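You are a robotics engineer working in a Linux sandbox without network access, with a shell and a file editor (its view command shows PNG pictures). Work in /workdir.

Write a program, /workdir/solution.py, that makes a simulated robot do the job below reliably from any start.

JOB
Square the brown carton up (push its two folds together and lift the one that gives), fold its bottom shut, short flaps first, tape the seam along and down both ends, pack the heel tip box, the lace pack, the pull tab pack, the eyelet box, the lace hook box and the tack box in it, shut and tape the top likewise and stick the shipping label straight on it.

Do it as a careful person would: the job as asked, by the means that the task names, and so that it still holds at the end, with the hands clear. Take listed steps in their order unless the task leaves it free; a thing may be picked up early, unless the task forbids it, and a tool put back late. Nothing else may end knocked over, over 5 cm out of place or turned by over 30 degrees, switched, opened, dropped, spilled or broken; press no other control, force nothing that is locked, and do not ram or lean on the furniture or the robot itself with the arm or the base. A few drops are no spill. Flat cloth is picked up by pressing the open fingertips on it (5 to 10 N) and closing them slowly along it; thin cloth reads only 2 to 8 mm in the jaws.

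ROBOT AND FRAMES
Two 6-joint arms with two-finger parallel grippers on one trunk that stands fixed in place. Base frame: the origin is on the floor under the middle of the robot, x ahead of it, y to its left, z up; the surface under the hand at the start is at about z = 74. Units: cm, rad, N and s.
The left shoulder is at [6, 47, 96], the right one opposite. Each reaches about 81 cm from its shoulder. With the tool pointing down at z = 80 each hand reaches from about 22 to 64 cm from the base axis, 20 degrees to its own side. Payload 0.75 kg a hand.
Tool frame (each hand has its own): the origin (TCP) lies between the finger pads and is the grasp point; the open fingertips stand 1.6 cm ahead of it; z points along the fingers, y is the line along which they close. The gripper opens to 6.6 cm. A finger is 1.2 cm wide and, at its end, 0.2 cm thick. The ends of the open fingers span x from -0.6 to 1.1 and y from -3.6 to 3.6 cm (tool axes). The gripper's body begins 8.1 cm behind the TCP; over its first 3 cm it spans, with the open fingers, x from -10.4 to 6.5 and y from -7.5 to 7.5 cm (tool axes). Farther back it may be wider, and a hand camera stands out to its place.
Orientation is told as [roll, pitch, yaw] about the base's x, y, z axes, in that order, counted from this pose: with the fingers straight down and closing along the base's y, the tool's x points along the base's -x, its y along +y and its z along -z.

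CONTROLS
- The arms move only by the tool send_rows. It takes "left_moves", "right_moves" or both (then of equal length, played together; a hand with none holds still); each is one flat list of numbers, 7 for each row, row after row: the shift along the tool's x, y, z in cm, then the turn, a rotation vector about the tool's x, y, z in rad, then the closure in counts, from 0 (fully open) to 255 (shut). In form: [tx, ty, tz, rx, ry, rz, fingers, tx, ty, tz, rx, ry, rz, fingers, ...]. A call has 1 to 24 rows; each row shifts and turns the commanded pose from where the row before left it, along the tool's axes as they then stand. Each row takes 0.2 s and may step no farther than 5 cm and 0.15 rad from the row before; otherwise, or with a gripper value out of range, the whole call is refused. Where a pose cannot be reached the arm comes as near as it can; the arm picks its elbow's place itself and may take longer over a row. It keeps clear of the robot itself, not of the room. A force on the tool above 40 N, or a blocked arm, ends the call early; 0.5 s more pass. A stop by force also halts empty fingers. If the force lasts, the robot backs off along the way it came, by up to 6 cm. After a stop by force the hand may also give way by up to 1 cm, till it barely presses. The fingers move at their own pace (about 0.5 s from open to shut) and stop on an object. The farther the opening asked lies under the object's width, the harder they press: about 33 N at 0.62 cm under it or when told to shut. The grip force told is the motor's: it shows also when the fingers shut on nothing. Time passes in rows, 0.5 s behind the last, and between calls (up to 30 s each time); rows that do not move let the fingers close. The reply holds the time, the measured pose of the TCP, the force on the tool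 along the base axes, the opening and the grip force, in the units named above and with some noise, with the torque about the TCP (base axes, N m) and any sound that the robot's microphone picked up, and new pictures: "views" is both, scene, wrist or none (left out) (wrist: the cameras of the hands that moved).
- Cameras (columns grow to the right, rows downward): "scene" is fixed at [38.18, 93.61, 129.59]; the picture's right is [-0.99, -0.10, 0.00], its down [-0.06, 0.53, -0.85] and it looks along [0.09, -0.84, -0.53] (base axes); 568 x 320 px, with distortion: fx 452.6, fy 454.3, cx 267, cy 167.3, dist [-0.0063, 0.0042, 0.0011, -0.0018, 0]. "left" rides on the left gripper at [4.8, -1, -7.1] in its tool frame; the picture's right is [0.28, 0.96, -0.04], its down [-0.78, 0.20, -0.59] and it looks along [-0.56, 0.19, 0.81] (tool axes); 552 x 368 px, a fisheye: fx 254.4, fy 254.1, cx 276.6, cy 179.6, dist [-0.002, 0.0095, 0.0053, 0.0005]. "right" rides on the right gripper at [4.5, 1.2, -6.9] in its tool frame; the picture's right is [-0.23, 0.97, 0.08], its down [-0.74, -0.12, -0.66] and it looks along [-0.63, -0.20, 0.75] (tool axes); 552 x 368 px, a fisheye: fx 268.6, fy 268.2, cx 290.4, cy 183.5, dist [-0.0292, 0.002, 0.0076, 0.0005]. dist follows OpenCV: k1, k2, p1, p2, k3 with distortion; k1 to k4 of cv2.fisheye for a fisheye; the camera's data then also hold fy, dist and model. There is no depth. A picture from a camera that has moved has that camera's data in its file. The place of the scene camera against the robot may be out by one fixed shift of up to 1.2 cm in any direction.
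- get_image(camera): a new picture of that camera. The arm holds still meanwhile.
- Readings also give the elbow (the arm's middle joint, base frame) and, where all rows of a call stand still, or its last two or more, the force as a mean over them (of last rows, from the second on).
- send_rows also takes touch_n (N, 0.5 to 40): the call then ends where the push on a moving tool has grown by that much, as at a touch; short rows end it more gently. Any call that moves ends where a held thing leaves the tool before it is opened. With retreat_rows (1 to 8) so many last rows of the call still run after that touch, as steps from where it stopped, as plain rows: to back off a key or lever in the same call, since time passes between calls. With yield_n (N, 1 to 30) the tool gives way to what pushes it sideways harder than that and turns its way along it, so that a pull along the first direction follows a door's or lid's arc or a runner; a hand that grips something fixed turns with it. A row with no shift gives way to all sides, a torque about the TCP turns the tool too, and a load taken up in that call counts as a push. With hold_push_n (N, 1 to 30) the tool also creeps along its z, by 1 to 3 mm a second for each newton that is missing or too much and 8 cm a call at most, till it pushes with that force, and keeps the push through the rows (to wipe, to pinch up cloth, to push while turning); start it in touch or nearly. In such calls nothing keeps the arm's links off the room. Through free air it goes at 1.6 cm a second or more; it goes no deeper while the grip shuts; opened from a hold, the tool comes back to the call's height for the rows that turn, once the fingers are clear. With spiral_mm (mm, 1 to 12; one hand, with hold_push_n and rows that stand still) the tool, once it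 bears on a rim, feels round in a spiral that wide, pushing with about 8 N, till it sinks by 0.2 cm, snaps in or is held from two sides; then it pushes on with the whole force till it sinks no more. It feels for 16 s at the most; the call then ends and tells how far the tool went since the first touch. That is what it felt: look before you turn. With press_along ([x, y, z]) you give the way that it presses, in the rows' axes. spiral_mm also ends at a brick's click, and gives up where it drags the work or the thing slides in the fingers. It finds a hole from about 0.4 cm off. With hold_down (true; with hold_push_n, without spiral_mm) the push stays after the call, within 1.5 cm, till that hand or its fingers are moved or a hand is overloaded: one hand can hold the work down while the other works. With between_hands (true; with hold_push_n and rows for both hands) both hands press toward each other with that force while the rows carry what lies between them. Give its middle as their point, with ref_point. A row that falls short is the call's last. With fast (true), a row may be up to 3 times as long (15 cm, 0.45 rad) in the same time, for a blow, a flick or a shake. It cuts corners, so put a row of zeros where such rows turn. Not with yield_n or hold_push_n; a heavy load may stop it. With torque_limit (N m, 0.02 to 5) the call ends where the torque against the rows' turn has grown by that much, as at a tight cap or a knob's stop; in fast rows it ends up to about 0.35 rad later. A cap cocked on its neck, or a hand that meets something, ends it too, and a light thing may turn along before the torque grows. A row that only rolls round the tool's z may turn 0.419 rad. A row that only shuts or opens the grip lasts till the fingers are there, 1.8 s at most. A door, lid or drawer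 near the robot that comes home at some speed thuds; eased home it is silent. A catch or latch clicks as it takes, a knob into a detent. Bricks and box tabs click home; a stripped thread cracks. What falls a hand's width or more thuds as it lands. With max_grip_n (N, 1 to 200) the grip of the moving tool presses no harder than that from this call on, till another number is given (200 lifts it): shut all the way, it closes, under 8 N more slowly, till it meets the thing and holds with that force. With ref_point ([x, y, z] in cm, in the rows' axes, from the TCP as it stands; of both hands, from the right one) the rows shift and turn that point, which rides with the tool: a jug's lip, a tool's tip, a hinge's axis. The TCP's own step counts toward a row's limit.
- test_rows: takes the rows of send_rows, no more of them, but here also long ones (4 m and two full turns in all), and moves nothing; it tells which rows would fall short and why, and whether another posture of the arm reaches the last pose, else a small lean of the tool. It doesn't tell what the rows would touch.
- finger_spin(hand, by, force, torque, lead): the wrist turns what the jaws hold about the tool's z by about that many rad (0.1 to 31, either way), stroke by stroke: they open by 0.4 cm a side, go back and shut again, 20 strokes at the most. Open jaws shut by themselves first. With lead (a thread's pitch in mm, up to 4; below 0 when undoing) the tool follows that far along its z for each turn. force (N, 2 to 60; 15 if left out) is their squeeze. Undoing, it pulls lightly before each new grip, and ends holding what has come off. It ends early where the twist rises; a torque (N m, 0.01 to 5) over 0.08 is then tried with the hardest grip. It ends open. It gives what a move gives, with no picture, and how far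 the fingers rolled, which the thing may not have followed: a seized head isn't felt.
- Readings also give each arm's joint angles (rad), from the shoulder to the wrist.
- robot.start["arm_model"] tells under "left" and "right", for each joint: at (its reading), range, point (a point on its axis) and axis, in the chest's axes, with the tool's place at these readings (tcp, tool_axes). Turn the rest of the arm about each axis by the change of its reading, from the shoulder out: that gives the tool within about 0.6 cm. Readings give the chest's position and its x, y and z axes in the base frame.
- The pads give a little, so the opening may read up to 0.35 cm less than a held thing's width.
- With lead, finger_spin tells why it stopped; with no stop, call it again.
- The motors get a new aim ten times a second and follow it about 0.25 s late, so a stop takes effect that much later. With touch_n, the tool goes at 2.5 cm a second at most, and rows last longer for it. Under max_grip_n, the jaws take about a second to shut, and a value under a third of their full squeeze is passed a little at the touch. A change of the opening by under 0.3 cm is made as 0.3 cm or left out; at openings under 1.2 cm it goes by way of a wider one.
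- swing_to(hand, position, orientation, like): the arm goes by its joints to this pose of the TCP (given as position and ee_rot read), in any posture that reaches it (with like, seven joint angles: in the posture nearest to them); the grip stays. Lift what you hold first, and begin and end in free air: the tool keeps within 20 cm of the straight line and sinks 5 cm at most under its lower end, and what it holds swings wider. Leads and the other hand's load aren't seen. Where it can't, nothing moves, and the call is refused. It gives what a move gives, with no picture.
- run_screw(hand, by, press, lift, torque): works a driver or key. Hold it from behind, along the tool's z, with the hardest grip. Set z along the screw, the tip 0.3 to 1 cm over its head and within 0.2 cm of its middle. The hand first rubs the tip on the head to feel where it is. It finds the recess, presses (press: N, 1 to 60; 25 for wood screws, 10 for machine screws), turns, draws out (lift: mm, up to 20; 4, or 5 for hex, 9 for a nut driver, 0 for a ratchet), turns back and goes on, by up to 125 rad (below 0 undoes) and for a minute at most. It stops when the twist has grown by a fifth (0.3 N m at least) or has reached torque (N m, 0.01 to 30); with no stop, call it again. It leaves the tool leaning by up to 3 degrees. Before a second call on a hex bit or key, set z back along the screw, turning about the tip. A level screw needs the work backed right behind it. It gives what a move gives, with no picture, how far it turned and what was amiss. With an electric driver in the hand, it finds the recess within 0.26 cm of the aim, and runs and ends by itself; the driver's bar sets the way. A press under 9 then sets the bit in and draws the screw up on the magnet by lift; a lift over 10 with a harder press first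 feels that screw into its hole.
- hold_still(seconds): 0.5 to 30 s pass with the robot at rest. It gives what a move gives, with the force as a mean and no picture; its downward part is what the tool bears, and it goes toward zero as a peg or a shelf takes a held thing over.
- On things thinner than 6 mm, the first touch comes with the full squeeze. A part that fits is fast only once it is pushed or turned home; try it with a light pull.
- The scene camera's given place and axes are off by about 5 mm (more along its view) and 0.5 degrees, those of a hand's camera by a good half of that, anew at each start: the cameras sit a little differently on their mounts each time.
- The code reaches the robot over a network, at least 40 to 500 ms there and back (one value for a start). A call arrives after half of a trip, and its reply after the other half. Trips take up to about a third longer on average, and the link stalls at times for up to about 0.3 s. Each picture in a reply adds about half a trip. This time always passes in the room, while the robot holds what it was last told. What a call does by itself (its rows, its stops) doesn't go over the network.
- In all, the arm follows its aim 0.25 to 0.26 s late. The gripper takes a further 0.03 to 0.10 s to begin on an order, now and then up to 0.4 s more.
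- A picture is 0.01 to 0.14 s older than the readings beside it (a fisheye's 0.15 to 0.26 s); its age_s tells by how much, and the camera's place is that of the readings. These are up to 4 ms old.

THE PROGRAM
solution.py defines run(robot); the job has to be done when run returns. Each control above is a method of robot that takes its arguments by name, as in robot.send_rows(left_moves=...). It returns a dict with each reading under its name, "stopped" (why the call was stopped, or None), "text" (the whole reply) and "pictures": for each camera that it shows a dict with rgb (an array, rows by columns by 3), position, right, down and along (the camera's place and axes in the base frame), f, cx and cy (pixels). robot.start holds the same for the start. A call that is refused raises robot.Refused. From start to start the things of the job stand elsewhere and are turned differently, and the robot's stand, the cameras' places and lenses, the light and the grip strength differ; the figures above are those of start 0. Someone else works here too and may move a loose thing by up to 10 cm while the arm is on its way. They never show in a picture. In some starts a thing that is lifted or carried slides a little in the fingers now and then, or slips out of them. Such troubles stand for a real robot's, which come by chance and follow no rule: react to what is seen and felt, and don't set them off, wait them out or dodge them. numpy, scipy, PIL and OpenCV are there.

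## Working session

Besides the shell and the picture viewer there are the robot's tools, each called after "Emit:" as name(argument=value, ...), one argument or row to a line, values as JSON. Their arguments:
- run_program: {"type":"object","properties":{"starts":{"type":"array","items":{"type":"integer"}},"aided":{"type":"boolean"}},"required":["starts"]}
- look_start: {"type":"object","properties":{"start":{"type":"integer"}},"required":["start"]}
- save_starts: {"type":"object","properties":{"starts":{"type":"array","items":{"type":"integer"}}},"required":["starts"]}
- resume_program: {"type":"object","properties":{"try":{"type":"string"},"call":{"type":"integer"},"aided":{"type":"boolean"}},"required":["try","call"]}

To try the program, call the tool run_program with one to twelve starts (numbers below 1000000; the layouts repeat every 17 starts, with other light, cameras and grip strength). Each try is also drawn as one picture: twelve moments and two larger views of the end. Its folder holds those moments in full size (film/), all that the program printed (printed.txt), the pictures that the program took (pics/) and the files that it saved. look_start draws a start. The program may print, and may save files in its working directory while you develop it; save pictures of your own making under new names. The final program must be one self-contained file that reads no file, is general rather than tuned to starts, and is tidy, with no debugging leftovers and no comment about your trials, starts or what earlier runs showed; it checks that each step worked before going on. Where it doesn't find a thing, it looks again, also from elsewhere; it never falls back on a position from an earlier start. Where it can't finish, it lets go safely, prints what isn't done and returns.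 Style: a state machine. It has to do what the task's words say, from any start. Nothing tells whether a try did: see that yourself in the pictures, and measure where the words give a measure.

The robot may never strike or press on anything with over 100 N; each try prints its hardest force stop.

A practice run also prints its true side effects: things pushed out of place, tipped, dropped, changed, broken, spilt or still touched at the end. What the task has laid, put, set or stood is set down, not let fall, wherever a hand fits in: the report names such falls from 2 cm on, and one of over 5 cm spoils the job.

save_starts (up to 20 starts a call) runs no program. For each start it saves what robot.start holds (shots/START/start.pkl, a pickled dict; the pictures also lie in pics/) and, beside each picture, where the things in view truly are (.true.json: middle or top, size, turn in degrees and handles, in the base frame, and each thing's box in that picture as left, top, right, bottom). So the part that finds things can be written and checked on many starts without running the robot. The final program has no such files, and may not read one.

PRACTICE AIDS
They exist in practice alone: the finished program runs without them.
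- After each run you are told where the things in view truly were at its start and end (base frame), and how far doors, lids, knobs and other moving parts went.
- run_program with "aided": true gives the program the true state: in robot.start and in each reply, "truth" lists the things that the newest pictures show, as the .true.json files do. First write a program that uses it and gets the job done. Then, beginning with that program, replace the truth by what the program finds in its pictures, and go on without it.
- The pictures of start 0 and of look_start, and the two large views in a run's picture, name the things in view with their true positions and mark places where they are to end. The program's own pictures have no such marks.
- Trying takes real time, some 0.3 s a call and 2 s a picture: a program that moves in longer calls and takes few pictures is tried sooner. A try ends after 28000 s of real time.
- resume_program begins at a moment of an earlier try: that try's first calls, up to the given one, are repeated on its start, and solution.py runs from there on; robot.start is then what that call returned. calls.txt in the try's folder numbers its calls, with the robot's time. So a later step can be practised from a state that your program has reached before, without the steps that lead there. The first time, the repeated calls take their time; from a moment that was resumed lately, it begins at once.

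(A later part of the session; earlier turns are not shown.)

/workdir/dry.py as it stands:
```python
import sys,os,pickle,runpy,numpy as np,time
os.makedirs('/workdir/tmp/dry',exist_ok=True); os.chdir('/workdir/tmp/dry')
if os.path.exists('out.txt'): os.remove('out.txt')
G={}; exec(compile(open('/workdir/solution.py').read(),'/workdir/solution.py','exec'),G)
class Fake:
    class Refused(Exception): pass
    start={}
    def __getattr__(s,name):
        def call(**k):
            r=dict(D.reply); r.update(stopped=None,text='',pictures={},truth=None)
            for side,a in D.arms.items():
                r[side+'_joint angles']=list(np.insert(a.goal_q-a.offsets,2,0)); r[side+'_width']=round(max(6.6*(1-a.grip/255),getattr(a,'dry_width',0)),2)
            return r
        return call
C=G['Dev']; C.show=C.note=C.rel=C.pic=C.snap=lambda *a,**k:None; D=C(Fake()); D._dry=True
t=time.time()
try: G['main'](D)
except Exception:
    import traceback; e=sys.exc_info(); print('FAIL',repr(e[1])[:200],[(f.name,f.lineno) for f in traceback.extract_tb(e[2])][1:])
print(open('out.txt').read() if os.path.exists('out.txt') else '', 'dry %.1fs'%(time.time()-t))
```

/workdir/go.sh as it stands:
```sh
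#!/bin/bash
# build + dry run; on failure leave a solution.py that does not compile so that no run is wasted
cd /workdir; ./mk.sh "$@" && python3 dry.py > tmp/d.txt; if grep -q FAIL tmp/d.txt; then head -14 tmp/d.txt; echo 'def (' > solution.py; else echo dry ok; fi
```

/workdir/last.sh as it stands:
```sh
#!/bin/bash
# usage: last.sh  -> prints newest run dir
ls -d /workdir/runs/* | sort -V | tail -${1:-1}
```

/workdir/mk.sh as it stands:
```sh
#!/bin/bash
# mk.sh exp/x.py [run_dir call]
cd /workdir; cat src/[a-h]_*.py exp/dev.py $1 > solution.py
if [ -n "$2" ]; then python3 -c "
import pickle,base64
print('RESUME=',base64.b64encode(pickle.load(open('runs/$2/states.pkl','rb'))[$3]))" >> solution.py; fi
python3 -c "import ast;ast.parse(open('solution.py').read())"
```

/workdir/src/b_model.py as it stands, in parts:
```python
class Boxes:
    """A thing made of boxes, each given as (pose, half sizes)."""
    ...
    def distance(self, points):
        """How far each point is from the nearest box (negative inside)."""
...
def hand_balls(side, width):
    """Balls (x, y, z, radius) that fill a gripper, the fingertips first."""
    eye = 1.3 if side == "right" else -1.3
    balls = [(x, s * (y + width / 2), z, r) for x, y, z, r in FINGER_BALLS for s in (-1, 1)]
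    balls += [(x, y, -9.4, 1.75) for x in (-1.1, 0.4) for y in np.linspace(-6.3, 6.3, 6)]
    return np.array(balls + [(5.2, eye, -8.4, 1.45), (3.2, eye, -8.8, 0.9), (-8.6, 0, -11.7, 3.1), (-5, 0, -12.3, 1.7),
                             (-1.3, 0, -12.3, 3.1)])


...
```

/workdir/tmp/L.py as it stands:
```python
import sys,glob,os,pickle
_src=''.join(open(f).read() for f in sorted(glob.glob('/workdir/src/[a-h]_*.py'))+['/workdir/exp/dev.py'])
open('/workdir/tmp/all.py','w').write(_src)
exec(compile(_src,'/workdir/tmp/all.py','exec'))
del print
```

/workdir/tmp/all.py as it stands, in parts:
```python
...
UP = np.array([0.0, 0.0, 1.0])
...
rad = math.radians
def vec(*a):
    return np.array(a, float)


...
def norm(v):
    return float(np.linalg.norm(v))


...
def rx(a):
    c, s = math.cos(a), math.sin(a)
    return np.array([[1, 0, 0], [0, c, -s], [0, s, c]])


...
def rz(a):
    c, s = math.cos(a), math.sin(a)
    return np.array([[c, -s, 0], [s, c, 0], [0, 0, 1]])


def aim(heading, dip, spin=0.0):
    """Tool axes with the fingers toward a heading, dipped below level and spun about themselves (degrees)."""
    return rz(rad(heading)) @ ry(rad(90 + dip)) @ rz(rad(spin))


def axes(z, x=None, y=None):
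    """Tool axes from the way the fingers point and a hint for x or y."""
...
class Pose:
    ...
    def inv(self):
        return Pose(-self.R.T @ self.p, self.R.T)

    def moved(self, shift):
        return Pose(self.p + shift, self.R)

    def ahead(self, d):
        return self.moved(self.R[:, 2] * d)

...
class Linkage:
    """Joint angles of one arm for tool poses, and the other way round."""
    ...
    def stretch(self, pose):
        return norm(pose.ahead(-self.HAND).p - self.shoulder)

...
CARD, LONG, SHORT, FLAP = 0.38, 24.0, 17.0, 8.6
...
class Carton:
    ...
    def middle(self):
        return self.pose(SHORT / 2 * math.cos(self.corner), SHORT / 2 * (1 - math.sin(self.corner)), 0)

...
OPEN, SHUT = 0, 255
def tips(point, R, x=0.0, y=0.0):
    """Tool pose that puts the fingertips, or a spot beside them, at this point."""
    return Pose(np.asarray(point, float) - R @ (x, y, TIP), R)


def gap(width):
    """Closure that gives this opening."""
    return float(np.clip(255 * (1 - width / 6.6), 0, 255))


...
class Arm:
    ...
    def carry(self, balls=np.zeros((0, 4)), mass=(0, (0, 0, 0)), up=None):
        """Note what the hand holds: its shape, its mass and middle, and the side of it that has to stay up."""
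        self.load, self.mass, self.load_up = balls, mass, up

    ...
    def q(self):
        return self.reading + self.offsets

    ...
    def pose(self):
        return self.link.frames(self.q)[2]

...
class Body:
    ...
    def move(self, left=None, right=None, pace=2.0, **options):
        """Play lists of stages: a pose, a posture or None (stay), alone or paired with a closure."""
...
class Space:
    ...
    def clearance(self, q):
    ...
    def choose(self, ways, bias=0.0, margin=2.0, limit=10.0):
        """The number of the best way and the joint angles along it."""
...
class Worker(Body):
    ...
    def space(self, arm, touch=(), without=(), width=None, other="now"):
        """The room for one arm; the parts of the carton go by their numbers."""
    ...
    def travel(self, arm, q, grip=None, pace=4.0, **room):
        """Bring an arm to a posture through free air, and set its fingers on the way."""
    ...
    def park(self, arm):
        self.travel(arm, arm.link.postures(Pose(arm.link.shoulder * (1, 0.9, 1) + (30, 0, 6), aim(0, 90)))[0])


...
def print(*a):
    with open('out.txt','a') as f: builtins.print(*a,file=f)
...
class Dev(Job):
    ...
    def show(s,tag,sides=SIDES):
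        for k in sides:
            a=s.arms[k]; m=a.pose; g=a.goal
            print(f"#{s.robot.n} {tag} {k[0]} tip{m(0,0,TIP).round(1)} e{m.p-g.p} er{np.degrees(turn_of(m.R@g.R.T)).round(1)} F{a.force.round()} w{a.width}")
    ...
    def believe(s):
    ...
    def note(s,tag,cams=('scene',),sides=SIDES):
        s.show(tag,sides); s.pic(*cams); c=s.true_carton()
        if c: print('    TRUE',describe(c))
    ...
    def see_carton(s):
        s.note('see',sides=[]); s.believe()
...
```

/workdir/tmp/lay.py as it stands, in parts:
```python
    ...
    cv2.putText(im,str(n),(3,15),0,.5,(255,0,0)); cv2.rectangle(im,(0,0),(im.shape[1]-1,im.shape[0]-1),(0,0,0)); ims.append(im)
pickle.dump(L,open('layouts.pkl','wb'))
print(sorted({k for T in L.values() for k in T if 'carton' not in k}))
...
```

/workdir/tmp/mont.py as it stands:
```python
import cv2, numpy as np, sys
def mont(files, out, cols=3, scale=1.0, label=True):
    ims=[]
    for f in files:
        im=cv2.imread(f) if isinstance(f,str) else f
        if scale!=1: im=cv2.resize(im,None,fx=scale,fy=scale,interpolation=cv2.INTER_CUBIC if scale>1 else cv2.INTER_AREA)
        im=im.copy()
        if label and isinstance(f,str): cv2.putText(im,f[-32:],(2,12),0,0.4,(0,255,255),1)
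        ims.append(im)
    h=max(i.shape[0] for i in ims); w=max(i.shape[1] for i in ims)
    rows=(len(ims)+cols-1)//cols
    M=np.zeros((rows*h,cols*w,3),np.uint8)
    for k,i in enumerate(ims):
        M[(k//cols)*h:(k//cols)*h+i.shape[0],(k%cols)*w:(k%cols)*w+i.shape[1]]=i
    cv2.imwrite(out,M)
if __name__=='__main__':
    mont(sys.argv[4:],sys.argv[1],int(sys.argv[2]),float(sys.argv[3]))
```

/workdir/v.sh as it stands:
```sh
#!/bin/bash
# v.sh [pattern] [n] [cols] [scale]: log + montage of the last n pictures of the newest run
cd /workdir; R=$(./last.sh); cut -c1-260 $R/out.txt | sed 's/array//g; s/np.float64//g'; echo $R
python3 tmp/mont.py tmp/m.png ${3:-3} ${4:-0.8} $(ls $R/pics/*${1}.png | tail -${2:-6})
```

Emit:
resume_program(
  try="059_start0",
  call=241,
  aided=true,
)

```text
start 0: the program ran to its end; ended at 383 s after 19 calls; force stops 0; side effects: none; picture: runs/061_start0/film.png
truly, at the start (base frame, cm): brown carton middle [41.6, 9.6, 74.2], turned -88.0 degrees; heel tip box middle [66.9, 41.7, 76.5], turned 143.0 degrees; brown carton inside top [37.1, 9.5, 82.9], turned -88.0 degrees; lace pack middle [59.4, 33.4, 75.9], turned 64.0 degrees; pull tab pack middle [72.6, 34.2, 75.8], turned 44.0 degrees; eyelet box middle [52.0, 36.4, 76.2], turned 74.0 degrees; lace hook box middle [63.9, 26.4, 76.2], turned 145.0 degrees; tack box middle [59.4, 44.3, 76.1], turned 78.0 degrees; shipping label middle [62.0, -42.8, 81.6], turned -89.0 degrees; brown carton back bottom flap middle [32.7, -7.7, 75.2], turned to 0.0 degrees (shut 90.0, open 0.0); brown carton front bottom flap middle [32.2, 9.3, 74.2], turned to 0.0 degrees (shut 90.0, open 0.0); brown carton left bottom flap middle [32.5, 12.8, 74.9], turned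 to 0.0 degrees (shut 90.0, open 0.0); brown carton back wall middle [42.1, -7.4, 75.2], turned to 178.0 degrees (shut 90.0, open 0.0); brown carton left wall middle [41.5, 13.1, 74.9], turned to 2.0 degrees (shut 90.0, open 0.0); brown carton back top flap middle [51.5, -7.1, 75.2], turned to 0.0 degrees (shut 90.0, open 0.0); brown carton front top flap middle [51.0, 9.9, 74.2], turned to 0.0 degrees (shut 90.0, open 0.0)
truly, at the end (base frame, cm): brown carton middle [57.0, 10.1, 79.3], turned -76.0 degrees; heel tip box middle [66.9, 41.7, 76.5], turned 143.0 degrees; brown carton inside top [48.6, 8.0, 74.8], turned -76.0 degrees; lace pack middle [59.4, 33.4, 75.9], turned 64.0 degrees; pull tab pack middle [72.6, 34.2, 75.8], turned 44.0 degrees; eyelet box middle [52.0, 36.4, 76.2], turned 74.0 degrees; lace hook box middle [63.9, 26.4, 76.2], turned 145.0 degrees; tack box middle [59.4, 44.3, 76.1], turned 78.0 degrees; shipping label middle [62.0, -42.8, 81.6], turned -89.0 degrees; brown carton front top flap middle [57.0, 10.1, 88.7], turned to -0.2 degrees (shut 90.0, open 0.0); brown carton back top flap middle [40.3, 5.8, 88.7], turned to 1.3 degrees (shut 90.0, open 0.0); brown carton left top flap middle [45.6, 19.7, 88.3], turned to -0.0 degrees (shut 90.0, open 0.0); brown carton right top flap middle [51.6, -3.9, 88.3], turned to 0.0 degrees (shut 90.0, open 0.0); brown carton back wall middle [40.2, 5.8, 79.3], turned to 90.2 degrees (shut 90.0, open 0.0); brown carton left wall middle [45.6, 19.7, 79.3], turned to 89.8 degrees (shut 90.0, open 0.0); brown carton right wall middle [51.6, -3.9, 79.3], turned to 89.8 degrees (shut 90.0, open 0.0)
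truly, parts that move: brown carton back bottom flap turns from 90 (shut) to 0 (open) degrees: 0 at the start, 0 to 90.2 on the way, 90.2 at the end; brown carton front bottom flap turns from 90 (shut) to 0 (open) degrees: 0 at the start, 0 to 90.2 on the way, 90.1 at the end; brown carton left bottom flap turns from 90 (shut) to 0 (open) degrees: 0 at the start, 0 to 89.9 on the way, 89.9 at the end; brown carton back wall turns from 90 (shut) to 0 (open) degrees: 178 at the start, 90.2 to 178 on the way, 90.2 at the end; brown carton left wall turns from 90 (shut) to 0 (open) degrees: 2 at the start, 2 to 89.8 on the way, 89.8 at the end; brown carton back top flap turns from 90 (shut) to 0 (open) degrees: 0 at the start, 0 to 1.3 on the way, 1.3 at the end; brown carton front top flap turns from 90 (shut) to 0 (open) degrees: 0 at the start, -0.2 to 0 on the way, -0.2 at the end; brown carton right top flap turns from 90 (shut) to 0 (open) degrees: 0 at the start, 0 to 0 on the way, 0 at the end
```

```bash
cd /workdir && ./v.sh scene 4 4 0.6 | sed 's/ er\[[^]]*\]//'
```

```text
    TRUE mid[43.   6.2 79.4] x[ 0.25 -0.97  0.  ] z[-0.  0.  1.] corner 89.8 flaps[90 90 90 90  1  0  1  0]
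#246 out l tip[49.8  8.1 91.2] e[0.09 0.13 0.1 ] F[ 2. -2.  6.] w0.0
    TRUE mid[43.   6.2 79.4] x[ 0.25 -0.97  0.  ] z[0. 0. 1.] corner 89.8 flaps[90 90 90 90  0  0  1  0]
#248 out l tip[52.8  9.  90.9] e[ 0.05  0.21 -0.07] F[-18.  16.  -4.] w0.0
    TRUE mid[44.9  6.7 79.4] x[ 0.25 -0.97  0.  ] z[0. 0. 1.] corner 89.8 flaps[90 90 90 90  0  0  1  0]
#250 out l tip[54.2  9.6 90.3] e[-0.12  0.4  -0.12] F[-16.  13.  -0.] w0.0
    TRUE mid[46.4  7.1 79.4] x[ 0.25 -0.97  0.  ] z[0. 0. 1.] corner 89.8 flaps[90 90 90 90  0  0  1  0]
#252 out l tip[56.3  9.7 89.3] e[0.16 0.06 0.16] F[-15.  11.  -0.] w0.0
    TRUE mid[48.4  7.6 79.4] x[ 0.25 -0.97 -0.  ] z[ 0. -0.  1.] corner 89.8 flaps[90 90 90 90  0  0  1  0]
#254 out l tip[57.2 10.  87.9] e[0.07 0.15 0.05] F[-20.  16.  -1.] w0.0
    TRUE mid[49.3  7.9 79.4] x[ 0.25 -0.97  0.  ] z[0. 0. 1.] corner 89.8 flaps[90 90 90 90  0  0  1  0]
#257 free l tip[53.2  9.  99.3] e[0.08 0.19 0.1 ] F[ 0.  1. -8.] w0.0
#257 free r tip[ 36.  -41.9 100.6] e[-0.05  0.39  0.18] F[11.  2.  3.] w6.57
    TRUE mid[49.3  7.9 79.4] x[ 0.25 -0.97 -0.  ] z[0. 0. 1.] corner 89.8 flaps[90 90 90 90  0  0  1  0]
#259 free l tip[53.2  9.  99.3] e[0.08 0.19 0.1 ] F[ 0.  1. -8.] w0.0
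#259 free r tip[ 36.  -41.9 100.6] e[-0.05  0.39  0.18] F[11.  2.  3.] w6.57
    TRUE mid[49.3  7.9 79.4] x[ 0.25 -0.97 -0.  ] z[0. 0. 1.] corner 89.8 flaps[90 90 90 90  0  0  1  0]
/workdir/runs/061_start0
```

```bash
cd /workdir/tmp && sed -i 's/np.linspace(-6.3, 6.3, 6)/np.linspace(-5.9, 5.9, 6)/' ../src/b_model.py && cat > p3.py <<'E'
from L import *
LL=pickle.load(open('layouts.pkl','rb')); K=Linkage('left',(6,47,96))
N=['heel tip box','lace pack','pull tab pack','eyelet box','lace hook box','tack box']
for s,T in LL.items():
    o=[]; B={n:(Pose(T[n]['centre'],rz(rad(T[n]['yaw']))),np.array(T[n]['size'])/2) for n in N if n in T}
    for n,(P,h) in B.items():
        best=None
        for roll in (0,5,-5,10,-10,15,-15,20,-20,25,-25,30,-30,35,-35):
            for phi in range(0,61,10):
                for hd in (0,180):
                    if best is None and K.stretch(P*tips((0,0,h[2]-1.6),aim(hd,90-phi)@rx(rad(roll))))<59: best=(phi,abs(roll))
        later=[B[m] for m in N[N.index(n)+1:] if m in B]
        g=Boxes(later).distance(P(np.array([(x,y*h[1],0.5-h[2]) for x in(-.8,.8) for y in(-1,1)]))).min() if later else 9
        o.append(f"{n[:4]} r{norm(P.p[:2]-(6,47)):.0f} {best} g{g:.1f}")
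    print(s,' | '.join(o))
print({n:(np.min([T[n]['size'] for T in LL.values() if n in T],0),np.max([T[n]['size'] for T in LL.values() if n in T],0)) for n in N})
E
python3 p3.py
```

```text
0 heel r61 (10, 0) g3.8 | lace r55 (0, 0) g2.6 | pull r68 (50, 5) g8.0 | eyel r47 (0, 0) g5.8 | lace r61 (10, 0) g12.8 | tack r53 (0, 0) g9.0
1 heel r23 (0, 0) g1.7 | lace r18 (0, 0) g6.6 | pull r32 (0, 0) g1.9 | eyel r36 (0, 0) g4.4 | lace r28 (0, 0) g14.6 | tack r29 (0, 0) g9.0
2 heel r34 (0, 0) g2.8 | lace r27 (0, 0) g3.4 | pull r28 (0, 0) g2.4 | eyel r23 (0, 0) g10.8 | lace r37 (0, 0) g3.4 | tack r41 (0, 0) g9.0
3 heel r58 (0, 0) g3.9 | lace r47 (0, 0) g2.6 | pull r57 (0, 0) g9.0 | eyel r45 (0, 0) g13.7 | lace r46 (0, 0) g5.5 | tack r57 (0, 0) g9.0
4 heel r63 (30, 5) g3.5 | lace r60 (0, 5) g1.8 | pull r55 (0, 0) g5.5 | eyel r52 (0, 0) g10.2 | lace r67 (30, 0) g5.9 | tack r72 None g9.0
5 heel r49 (0, 0) g1.3 | lace r39 (0, 0) g1.4 | pull r52 (0, 0) g9.0 | eyel r47 (0, 0) g6.8 | lace r42 (0, 0) g9.0 | tack r35 (0, 0) g9.0
6 heel r29 (0, 0) g1.5 | lace r38 (0, 0) g2.3 | pull r29 (0, 0) g7.6 | eyel r41 (0, 0) g12.4 | lace r40 (0, 0) g5.4 | tack r30 (0, 0) g9.0
7 heel r48 (0, 0) g3.3 | lace r39 (0, 0) g1.6 | pull r43 (0, 0) g4.8 | eyel r41 (0, 0) g7.6 | lace r34 (0, 0) g16.1 | tack r52 (0, 0) g9.0
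8 heel r49 (0, 0) g2.8 | lace r56 (0, 0) g2.8 | pull r43 (0, 0) g6.6 | eyel r54 (0, 0) g7.8 | lace r60 (10, 0) g10.5 | tack r53 (0, 0) g9.0
9 heel r50 (0, 0) g3.6 | lace r57 (0, 0) g5.2 | pull r60 (10, 0) g4.3 | eyel r53 (0, 0) g3.1 | lace r45 (0, 0) g15.1 | tack r64 (20, 0) g9.0
10 heel r42 (0, 0) g4.0 | lace r33 (0, 0) g2.1 | pull r45 (0, 0) g4.5 | eyel r38 (0, 0) g9.7 | lace r29 (0, 0) g4.8 | tack r38 (0, 0) g9.0
11 heel r31 (0, 0) g2.2 | lace r40 (0, 0) g1.9 | pull r31 (0, 0) g5.7 | eyel r41 (0, 0) g11.5 | lace r44 (0, 0) g4.9 | tack r35 (0, 0) g9.0
12 heel r42 (0, 0) g4.8 | lace r34 (0, 0) g7.4 | pull r38 (0, 0) g5.7 | eyel r49 (0, 0) g7.0 | lace r28 (0, 0) g14.7 | tack r47 (0, 0) g9.0
13 heel r61 (10, 0) g2.5 | lace r53 (0, 0) g1.9 | pull r67 (40, 0) g4.7 | eyel r50 (0, 0) g4.2 | lace r58 (0, 0) g12.8 | tack r59 (0, 0) g9.0
14 heel r67 (30, 0) g2.0 | lace r57 (0, 0) g1.7 | pull r68 (0, 25) g3.4 | eyel r67 (30, 0) g5.1 | lace r58 (0, 0) g12.4 | tack r61 (30, 0) g9.0
15 heel r37 (0, 0) g2.2 | lace r35 (0, 0) g3.0 | pull r30 (0, 0) g9.1 | eyel r41 (0, 0) g9.0 | lace r24 (0, 0) g16.7 | tack r45 (0, 0) g9.0
16 heel r33 (0, 0) g2.7 | lace r40 (0, 0) g1.3 | pull r26 (0, 0) g6.4 | eyel r35 (0, 0) g10.0 | lace r41 (0, 0) g6.1 | tack r46 (0, 0) g9.0
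{'heel tip box': (array([6.6, 4.7, 3.3]), array([7.6, 5.4, 3.8])), 'lace pack': (array([7.9, 3.7, 2.3]), array([9.2, 4.3, 2.7])), 'pull tab pack': (array([7. , 3.7, 2. ]), array([8.1, 4.3, 2.4])), 'eyelet box': (array([5.6, 4.2, 2.8]), array([6.5, 4.9, 3.2])), 'lace hook box': (array([5.2, 4.2, 2.8]), array([5.9, 4.9, 3.2])), 'tack box': (array([5.2, 3.8, 2.6]), array([5.9, 4.3, 3. ]))}
```

Emit:
save_starts(
  starts=[17,20,21,26,31,34,38,48],
)

```text
shots/17: start.pkl, pics/000_scene.true.json, pics/000_right.true.json, pics/000_left.true.json
shots/20: start.pkl, pics/000_scene.true.json, pics/000_right.true.json, pics/000_left.true.json
shots/21: start.pkl, pics/000_scene.true.json, pics/000_right.true.json, pics/000_left.true.json
shots/26: start.pkl, pics/000_scene.true.json, pics/000_right.true.json, pics/000_left.true.json
shots/31: start.pkl, pics/000_scene.true.json, pics/000_right.true.json, pics/000_left.true.json
shots/34: start.pkl, pics/000_scene.true.json, pics/000_right.true.json, pics/000_left.true.json
shots/38: start.pkl, pics/000_scene.true.json, pics/000_right.true.json, pics/000_left.true.json
shots/48: start.pkl, pics/000_scene.true.json, pics/000_right.true.json, pics/000_left.true.json
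```

```bash
cd /workdir/tmp && python3 - <<'E'
import json,glob
for s in (0,17,34,4,21,38):
    T={t['name']:t for f in glob.glob(f'/workdir/shots/{s}/pics/*.true.json') for t in json.load(open(f))['things']}
    print(s,[(T[n]['centre'],T[n]['yaw'],T[n]['size'][0]) for n in('brown carton','tack box','pull tab pack','red tape gun') if n in T])
E
```

```text
0 [([41.6, 9.6, 74.2], -88.0, 24.0), ([59.4, 44.3, 76.1], 78.0, 5.8), ([72.6, 34.2, 75.8], 44.0, 7.9)]
17 [([41.6, 9.6, 74.2], -88.0, 24.0), ([59.4, 44.3, 76.1], 78.0, 5.8), ([72.6, 34.2, 75.8], 44.0, 7.9)]
34 [([41.6, 9.6, 74.2], -88.0, 24.0), ([59.4, 44.3, 76.1], 78.0, 5.8), ([72.6, 34.2, 75.8], 44.0, 7.9)]
4 [([50.0, 11.5, 74.9], -107.0, 24.0), ([75.5, 29.6, 76.8], 78.0, 5.8), ([58.7, 31.2, 76.4], 83.0, 7.8)]
21 [([75.5, 29.6, 76.8], 78.0, 5.8), ([58.7, 31.2, 76.4], 83.0, 7.8)]
38 [([50.0, 11.5, 74.9], -107.0, 24.0), ([75.5, 29.5, 76.8], 78.0, 5.8), ([58.7, 31.2, 76.4], 83.0, 7.8)]
```

```bash
cd /workdir && cat > exp/k1.py <<'E'
NAMES=['heel tip box','lace pack','pull tab pack','eyelet box','lace hook box','tack box']
SLOTS=[(1,1),(1,-1),(-1,1),(-1,-1),(0,1),(0,-1)]
def pack(d,name,slot):
    L=d.left; (P,half),=d.things[name]; c=d.carton
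    along=c.pose.R[:,0]*np.sign(c.pose.R[:,0]@(c.middle()-L.link.shoulder))
    floor=Pose((*c.middle()[:2],d.table+2*CARD),axes(UP,x=along)); end,row=slot
    lean={1:28,0:10,-1:-14}[end]; x=end*(LONG/2-.3-half[0]); off=-end*min(1.3,half[0]-2.2)
    deep=min(1.9,2*half[2]-.6); z=2*half[2]-deep
    def inside(x,z,lean,roll):
        R=rx(rad(roll*row))@aim(0,90-lean)
        return floor*tips((x,11*R[1,2],z),R)
    put=[inside(x*.4,22+z,max(lean,20),0),inside(x+off-end*.6,10.5,lean,20),inside(x+off-end*.6,z+2.2,lean,20),inside(x+off,z+half[1]*.34-.3,lean,20)]
    opts=[(t,h,r) for t in range(lean-20,lean+21,10) for h in(0,180) for r in(0,-8,8)]
    ways=[]
    for t,h,r in opts:
        g=P*Pose(R=rz(rad(h)))*tips((off,0,half[2]-deep),aim(0,90-t)@rx(rad(r))); ways.append([g.ahead(-5),g,g.ahead(-3).moved(UP*4)])
    w=min(2*half[1]+1.3,6.6)
    sp=d.space(L,['table'],[name],width=w); i,q=sp.choose(ways,[((t-lean)/15)**2+abs(r)/8 for t,h,r in opts],margin=1); print(name,opts[i],sp.cost)
    d.travel(L,q[0],gap(w)); assert d.move(ways[i][1],pace=1); d.move([(None,SHUT)],max_grip_n=10); d.show('grip',['left']); L.dry_width=2*half[1]
    del d.things[name]; H=ways[i][1].inv()*P
    L.carry(np.array([(*H(u*(half[0]-half[1]),0,0),half[1]*1.15) for u in(-1,1)]),(.1,H.p))
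    assert d.move(ways[i][2])
    sp=d.space(L,['carton','table']); _,q=sp.choose([put],margin=.6); print('   put',sp.cost,sp.clearance(q))
    d.travel(L,q[0],pace=3)
    for p in put[1:]:
        assert d.move(p,pace=1.3); d.show('in',['left'])
    d.move([(None,gap(L.width+.9)),None]); L.carry(); L.dry_width=0
    assert d.move([put[3].ahead(-2.5),put[1],put[0]]); d.note('out',('scene','left'),[]); d.believe()
    for n in NAMES:
        if n in d._fresh and norm(vec(*d._fresh[n]['centre'])-floor.p)<15: t=d._fresh[n]; print('      ',n,floor.inv()(t['centre']+d.shift),t['yaw'],t['tilt'])
    for n in NAMES[:NAMES.index(name)+1]: d.things.pop(n,None)
def main(d):
    d.see_carton(); d.park(d.right)
    for n,s in zip(NAMES,SLOTS):
        try: pack(d,n,s)
        except Setback as e:
            print(n,e)
            if len(d.left.load): raise
E
./go.sh exp/k1.py 059_start0 241; cat tmp/d.txt
```

```text
dry ok
heel tip box (18, 180, 0) 0.6405138485441324
   put 0.2539042716475765 [4.05 0.84 0.98 0.86]
lace pack (18, 180, 0) 1.867172908098178
   put 3.009881030181717 [4.09 0.85 0.56 0.09]
pull tab pack the left hand has no room to work
eyelet box (-14, 0, 0) 0.0920716482794878
   put 6.259246160486665 [ 4.92  0.89  0.01 -0.06]
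lace hook box (20, 180, 0) 0.49507868039436265
   put 0.0433667609344157 [4.17 1.02 1.05 1.09]
tack box (10, 180, 0) 0.08127181575645545
   put 0.8147058362643618 [4.17 1.03 0.64 0.34]
 dry 1.1s
```

```bash
cd /workdir && ls -la . src exp | head -120 && wc -l src/*.py exp/dev.py && cat go.sh mk.sh v.sh crop.sh
```

```text
.:
total 128
drwxr-xr-x  9 agent agent  4096 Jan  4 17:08 .
drwxr-xr-x 22 root  root   4096 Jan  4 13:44 ..
-rwxr-xr-x  1 agent agent   549 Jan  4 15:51 crop.sh
-rwxr-xr-x  1 agent agent   223 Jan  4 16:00 cv.sh
-rw-r--r--  1 agent agent  1061 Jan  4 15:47 dry.py
drwxr-xr-x  2 agent agent  4096 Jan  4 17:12 exp
-rwxr-xr-x  1 agent agent   267 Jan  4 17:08 go.sh
-rwxr-xr-x  1 agent agent   103 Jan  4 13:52 last.sh
-rwxr-xr-x  1 agent agent   325 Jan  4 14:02 mk.sh
drwxr-xr-x  2 agent agent  4096 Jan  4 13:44 pics
drwxr-xr-x 64 agent agent  4096 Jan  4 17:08 runs
drwxr-xr-x 27 agent agent  4096 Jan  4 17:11 shots
-rw-r--r--  1 agent agent 63516 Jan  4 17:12 solution.py
drwxr-xr-x  2 agent agent  4096 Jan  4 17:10 src
drwxr-xr-x  3 agent agent  4096 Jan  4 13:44 start0
drwxr-xr-x  3 agent agent  4096 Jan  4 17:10 tmp
-rwxr-xr-x  1 agent agent   289 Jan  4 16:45 v.sh

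exp:
total 168
drwxr-xr-x 2 agent agent 4096 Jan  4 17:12 .
drwxr-xr-x 9 agent agent 4096 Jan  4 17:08 ..
-rw-r--r-- 1 agent agent 9553 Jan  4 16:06 dev.py
-rw-r--r-- 1 agent agent  984 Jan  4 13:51 e1.py
-rw-r--r-- 1 agent agent 1005 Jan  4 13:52 e2.py
-rw-r--r-- 1 agent agent 1220 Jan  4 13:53 e3.py
-rw-r--r-- 1 agent agent 1164 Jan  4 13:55 e4.py
-rw-r--r-- 1 agent agent 1004 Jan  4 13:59 e5.py
-rw-r--r-- 1 agent agent 1112 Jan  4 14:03 e6.py
-rw-r--r-- 1 agent agent  970 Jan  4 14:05 e7.py
-rw-r--r-- 1 agent agent 1202 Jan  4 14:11 e8.py
-rw-r--r-- 1 agent agent  623 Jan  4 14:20 e9.py
-rw-r--r-- 1 agent agent 1117 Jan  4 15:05 f1.py
-rw-r--r-- 1 agent agent 1714 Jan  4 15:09 f2.py
-rw-r--r-- 1 agent agent 2345 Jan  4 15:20 f3.py
-rw-r--r-- 1 agent agent 1558 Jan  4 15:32 f4.py
-rw-r--r-- 1 agent agent  565 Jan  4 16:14 f5.py
-rw-r--r-- 1 agent agent  790 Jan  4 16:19 f6.py
-rw-r--r-- 1 agent agent  514 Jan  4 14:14 g1.py
-rw-r--r-- 1 agent agent 1663 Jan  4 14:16 g2.py
-rw-r--r-- 1 agent agent  571 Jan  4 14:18 h1.py
-rw-r--r-- 1 agent agent 2356 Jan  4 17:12 k1.py
-rw-r--r-- 1 agent agent  906 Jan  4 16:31 r1.py
-rw-r--r-- 1 agent agent 1580 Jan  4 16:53 r2.py
-rw-r--r-- 1 agent agent  894 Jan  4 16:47 r3.py
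-rw-r--r-- 1 agent agent  826 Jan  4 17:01 r4.py
-rw-r--r-- 1 agent agent 1002 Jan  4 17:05 r5.py
-rw-r--r-- 1 agent agent  508 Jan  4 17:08 r6.py
-rw-r--r-- 1 agent agent  265 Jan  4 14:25 s1.py
-rw-r--r-- 1 agent agent  174 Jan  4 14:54 s2.py
-rw-r--r-- 1 agent agent  527 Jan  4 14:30 s3.py
-rw-r--r-- 1 agent agent 1427 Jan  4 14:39 s4.py
-rw-r--r-- 1 agent agent 1179 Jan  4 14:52 s5.py
-rw-r--r-- 1 agent agent  126 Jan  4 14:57 s6.py
-rw-r--r-- 1 agent agent 1187 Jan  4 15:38 t1.py
-rw-r--r-- 1 agent agent  411 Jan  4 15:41 t2.py
-rw-r--r-- 1 agent agent  818 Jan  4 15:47 t3.py
-rw-r--r-- 1 agent agent  992 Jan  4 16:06 t4.py
-rw-r--r-- 1 agent agent  304 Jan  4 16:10 t5.py
-rw-r--r-- 1 agent agent  953 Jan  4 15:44 x.py

src:
total 64
drwxr-xr-x 2 agent agent  4096 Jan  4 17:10 .
drwxr-xr-x 9 agent agent  4096 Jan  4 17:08 ..
-rw-r--r-- 1 agent agent  8733 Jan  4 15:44 a_base.py
-rw-r--r-- 1 agent agent  8467 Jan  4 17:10 b_model.py
-rw-r--r-- 1 agent agent  8109 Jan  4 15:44 c_motion.py
-rw-r--r-- 1 agent agent  5537 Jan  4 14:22 d_plan.py
-rw-r--r-- 1 agent agent  3592 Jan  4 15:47 f_work.py
-rw-r--r-- 1 agent agent 11157 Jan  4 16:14 g_steps.py
  230 src/a_base.py
  173 src/b_model.py
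  177 src/c_motion.py
  109 src/d_plan.py
   70 src/f_work.py
  181 src/g_steps.py
  157 exp/dev.py
 1097 total
#!/bin/bash
# build + dry run; on failure leave a solution.py that does not compile so that no run is wasted
cd /workdir; ./mk.sh "$@" && python3 dry.py > tmp/d.txt; if grep -q FAIL tmp/d.txt; then head -14 tmp/d.txt; echo 'def (' > solution.py; else echo dry ok; fi
#!/bin/bash
# mk.sh exp/x.py [run_dir call]
cd /workdir; cat src/[a-h]_*.py exp/dev.py $1 > solution.py
if [ -n "$2" ]; then python3 -c "
import pickle,base64
print('RESUME=',base64.b64encode(pickle.load(open('runs/$2/states.pkl','rb'))[$3]))" >> solution.py; fi
python3 -c "import ast;ast.parse(open('solution.py').read())"
#!/bin/bash
# v.sh [pattern] [n] [cols] [scale]: log + montage of the last n pictures of the newest run
cd /workdir; R=$(./last.sh); cut -c1-260 $R/out.txt | sed 's/array//g; s/np.float64//g'; echo $R
python3 tmp/mont.py tmp/m.png ${3:-3} ${4:-0.8} $(ls $R/pics/*${1}.png | tail -${2:-6})
#!/bin/bash
# crop.sh pattern n cols x0 y0 x1 y1 scale
cd /workdir; R=${RUN:-$(./last.sh)}; python3 - "$@" $(ls $R/pics/*$1.png | tail -$2) <<'P'
import sys,cv2,numpy as np
a=sys.argv; cols,x0,y0,x1,y1=map(int,a[3:8]); s=float(a[8]); I=[]
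for f in a[9:]:
    i=cv2.resize(cv2.imread(f)[y0:y1,x0:x1],None,fx=s,fy=s,interpolation=cv2.INTER_CUBIC); cv2.putText(i,f.split('/')[-1][:3],(2,12),0,.45,(0,255,255)); I.append(i)
while len(I)%cols: I.append(I[0]*0)
cv2.imwrite('tmp/c.png',np.vstack([np.hstack(I[i:i+cols]) for i in range(0,len(I),cols)]))
P
```

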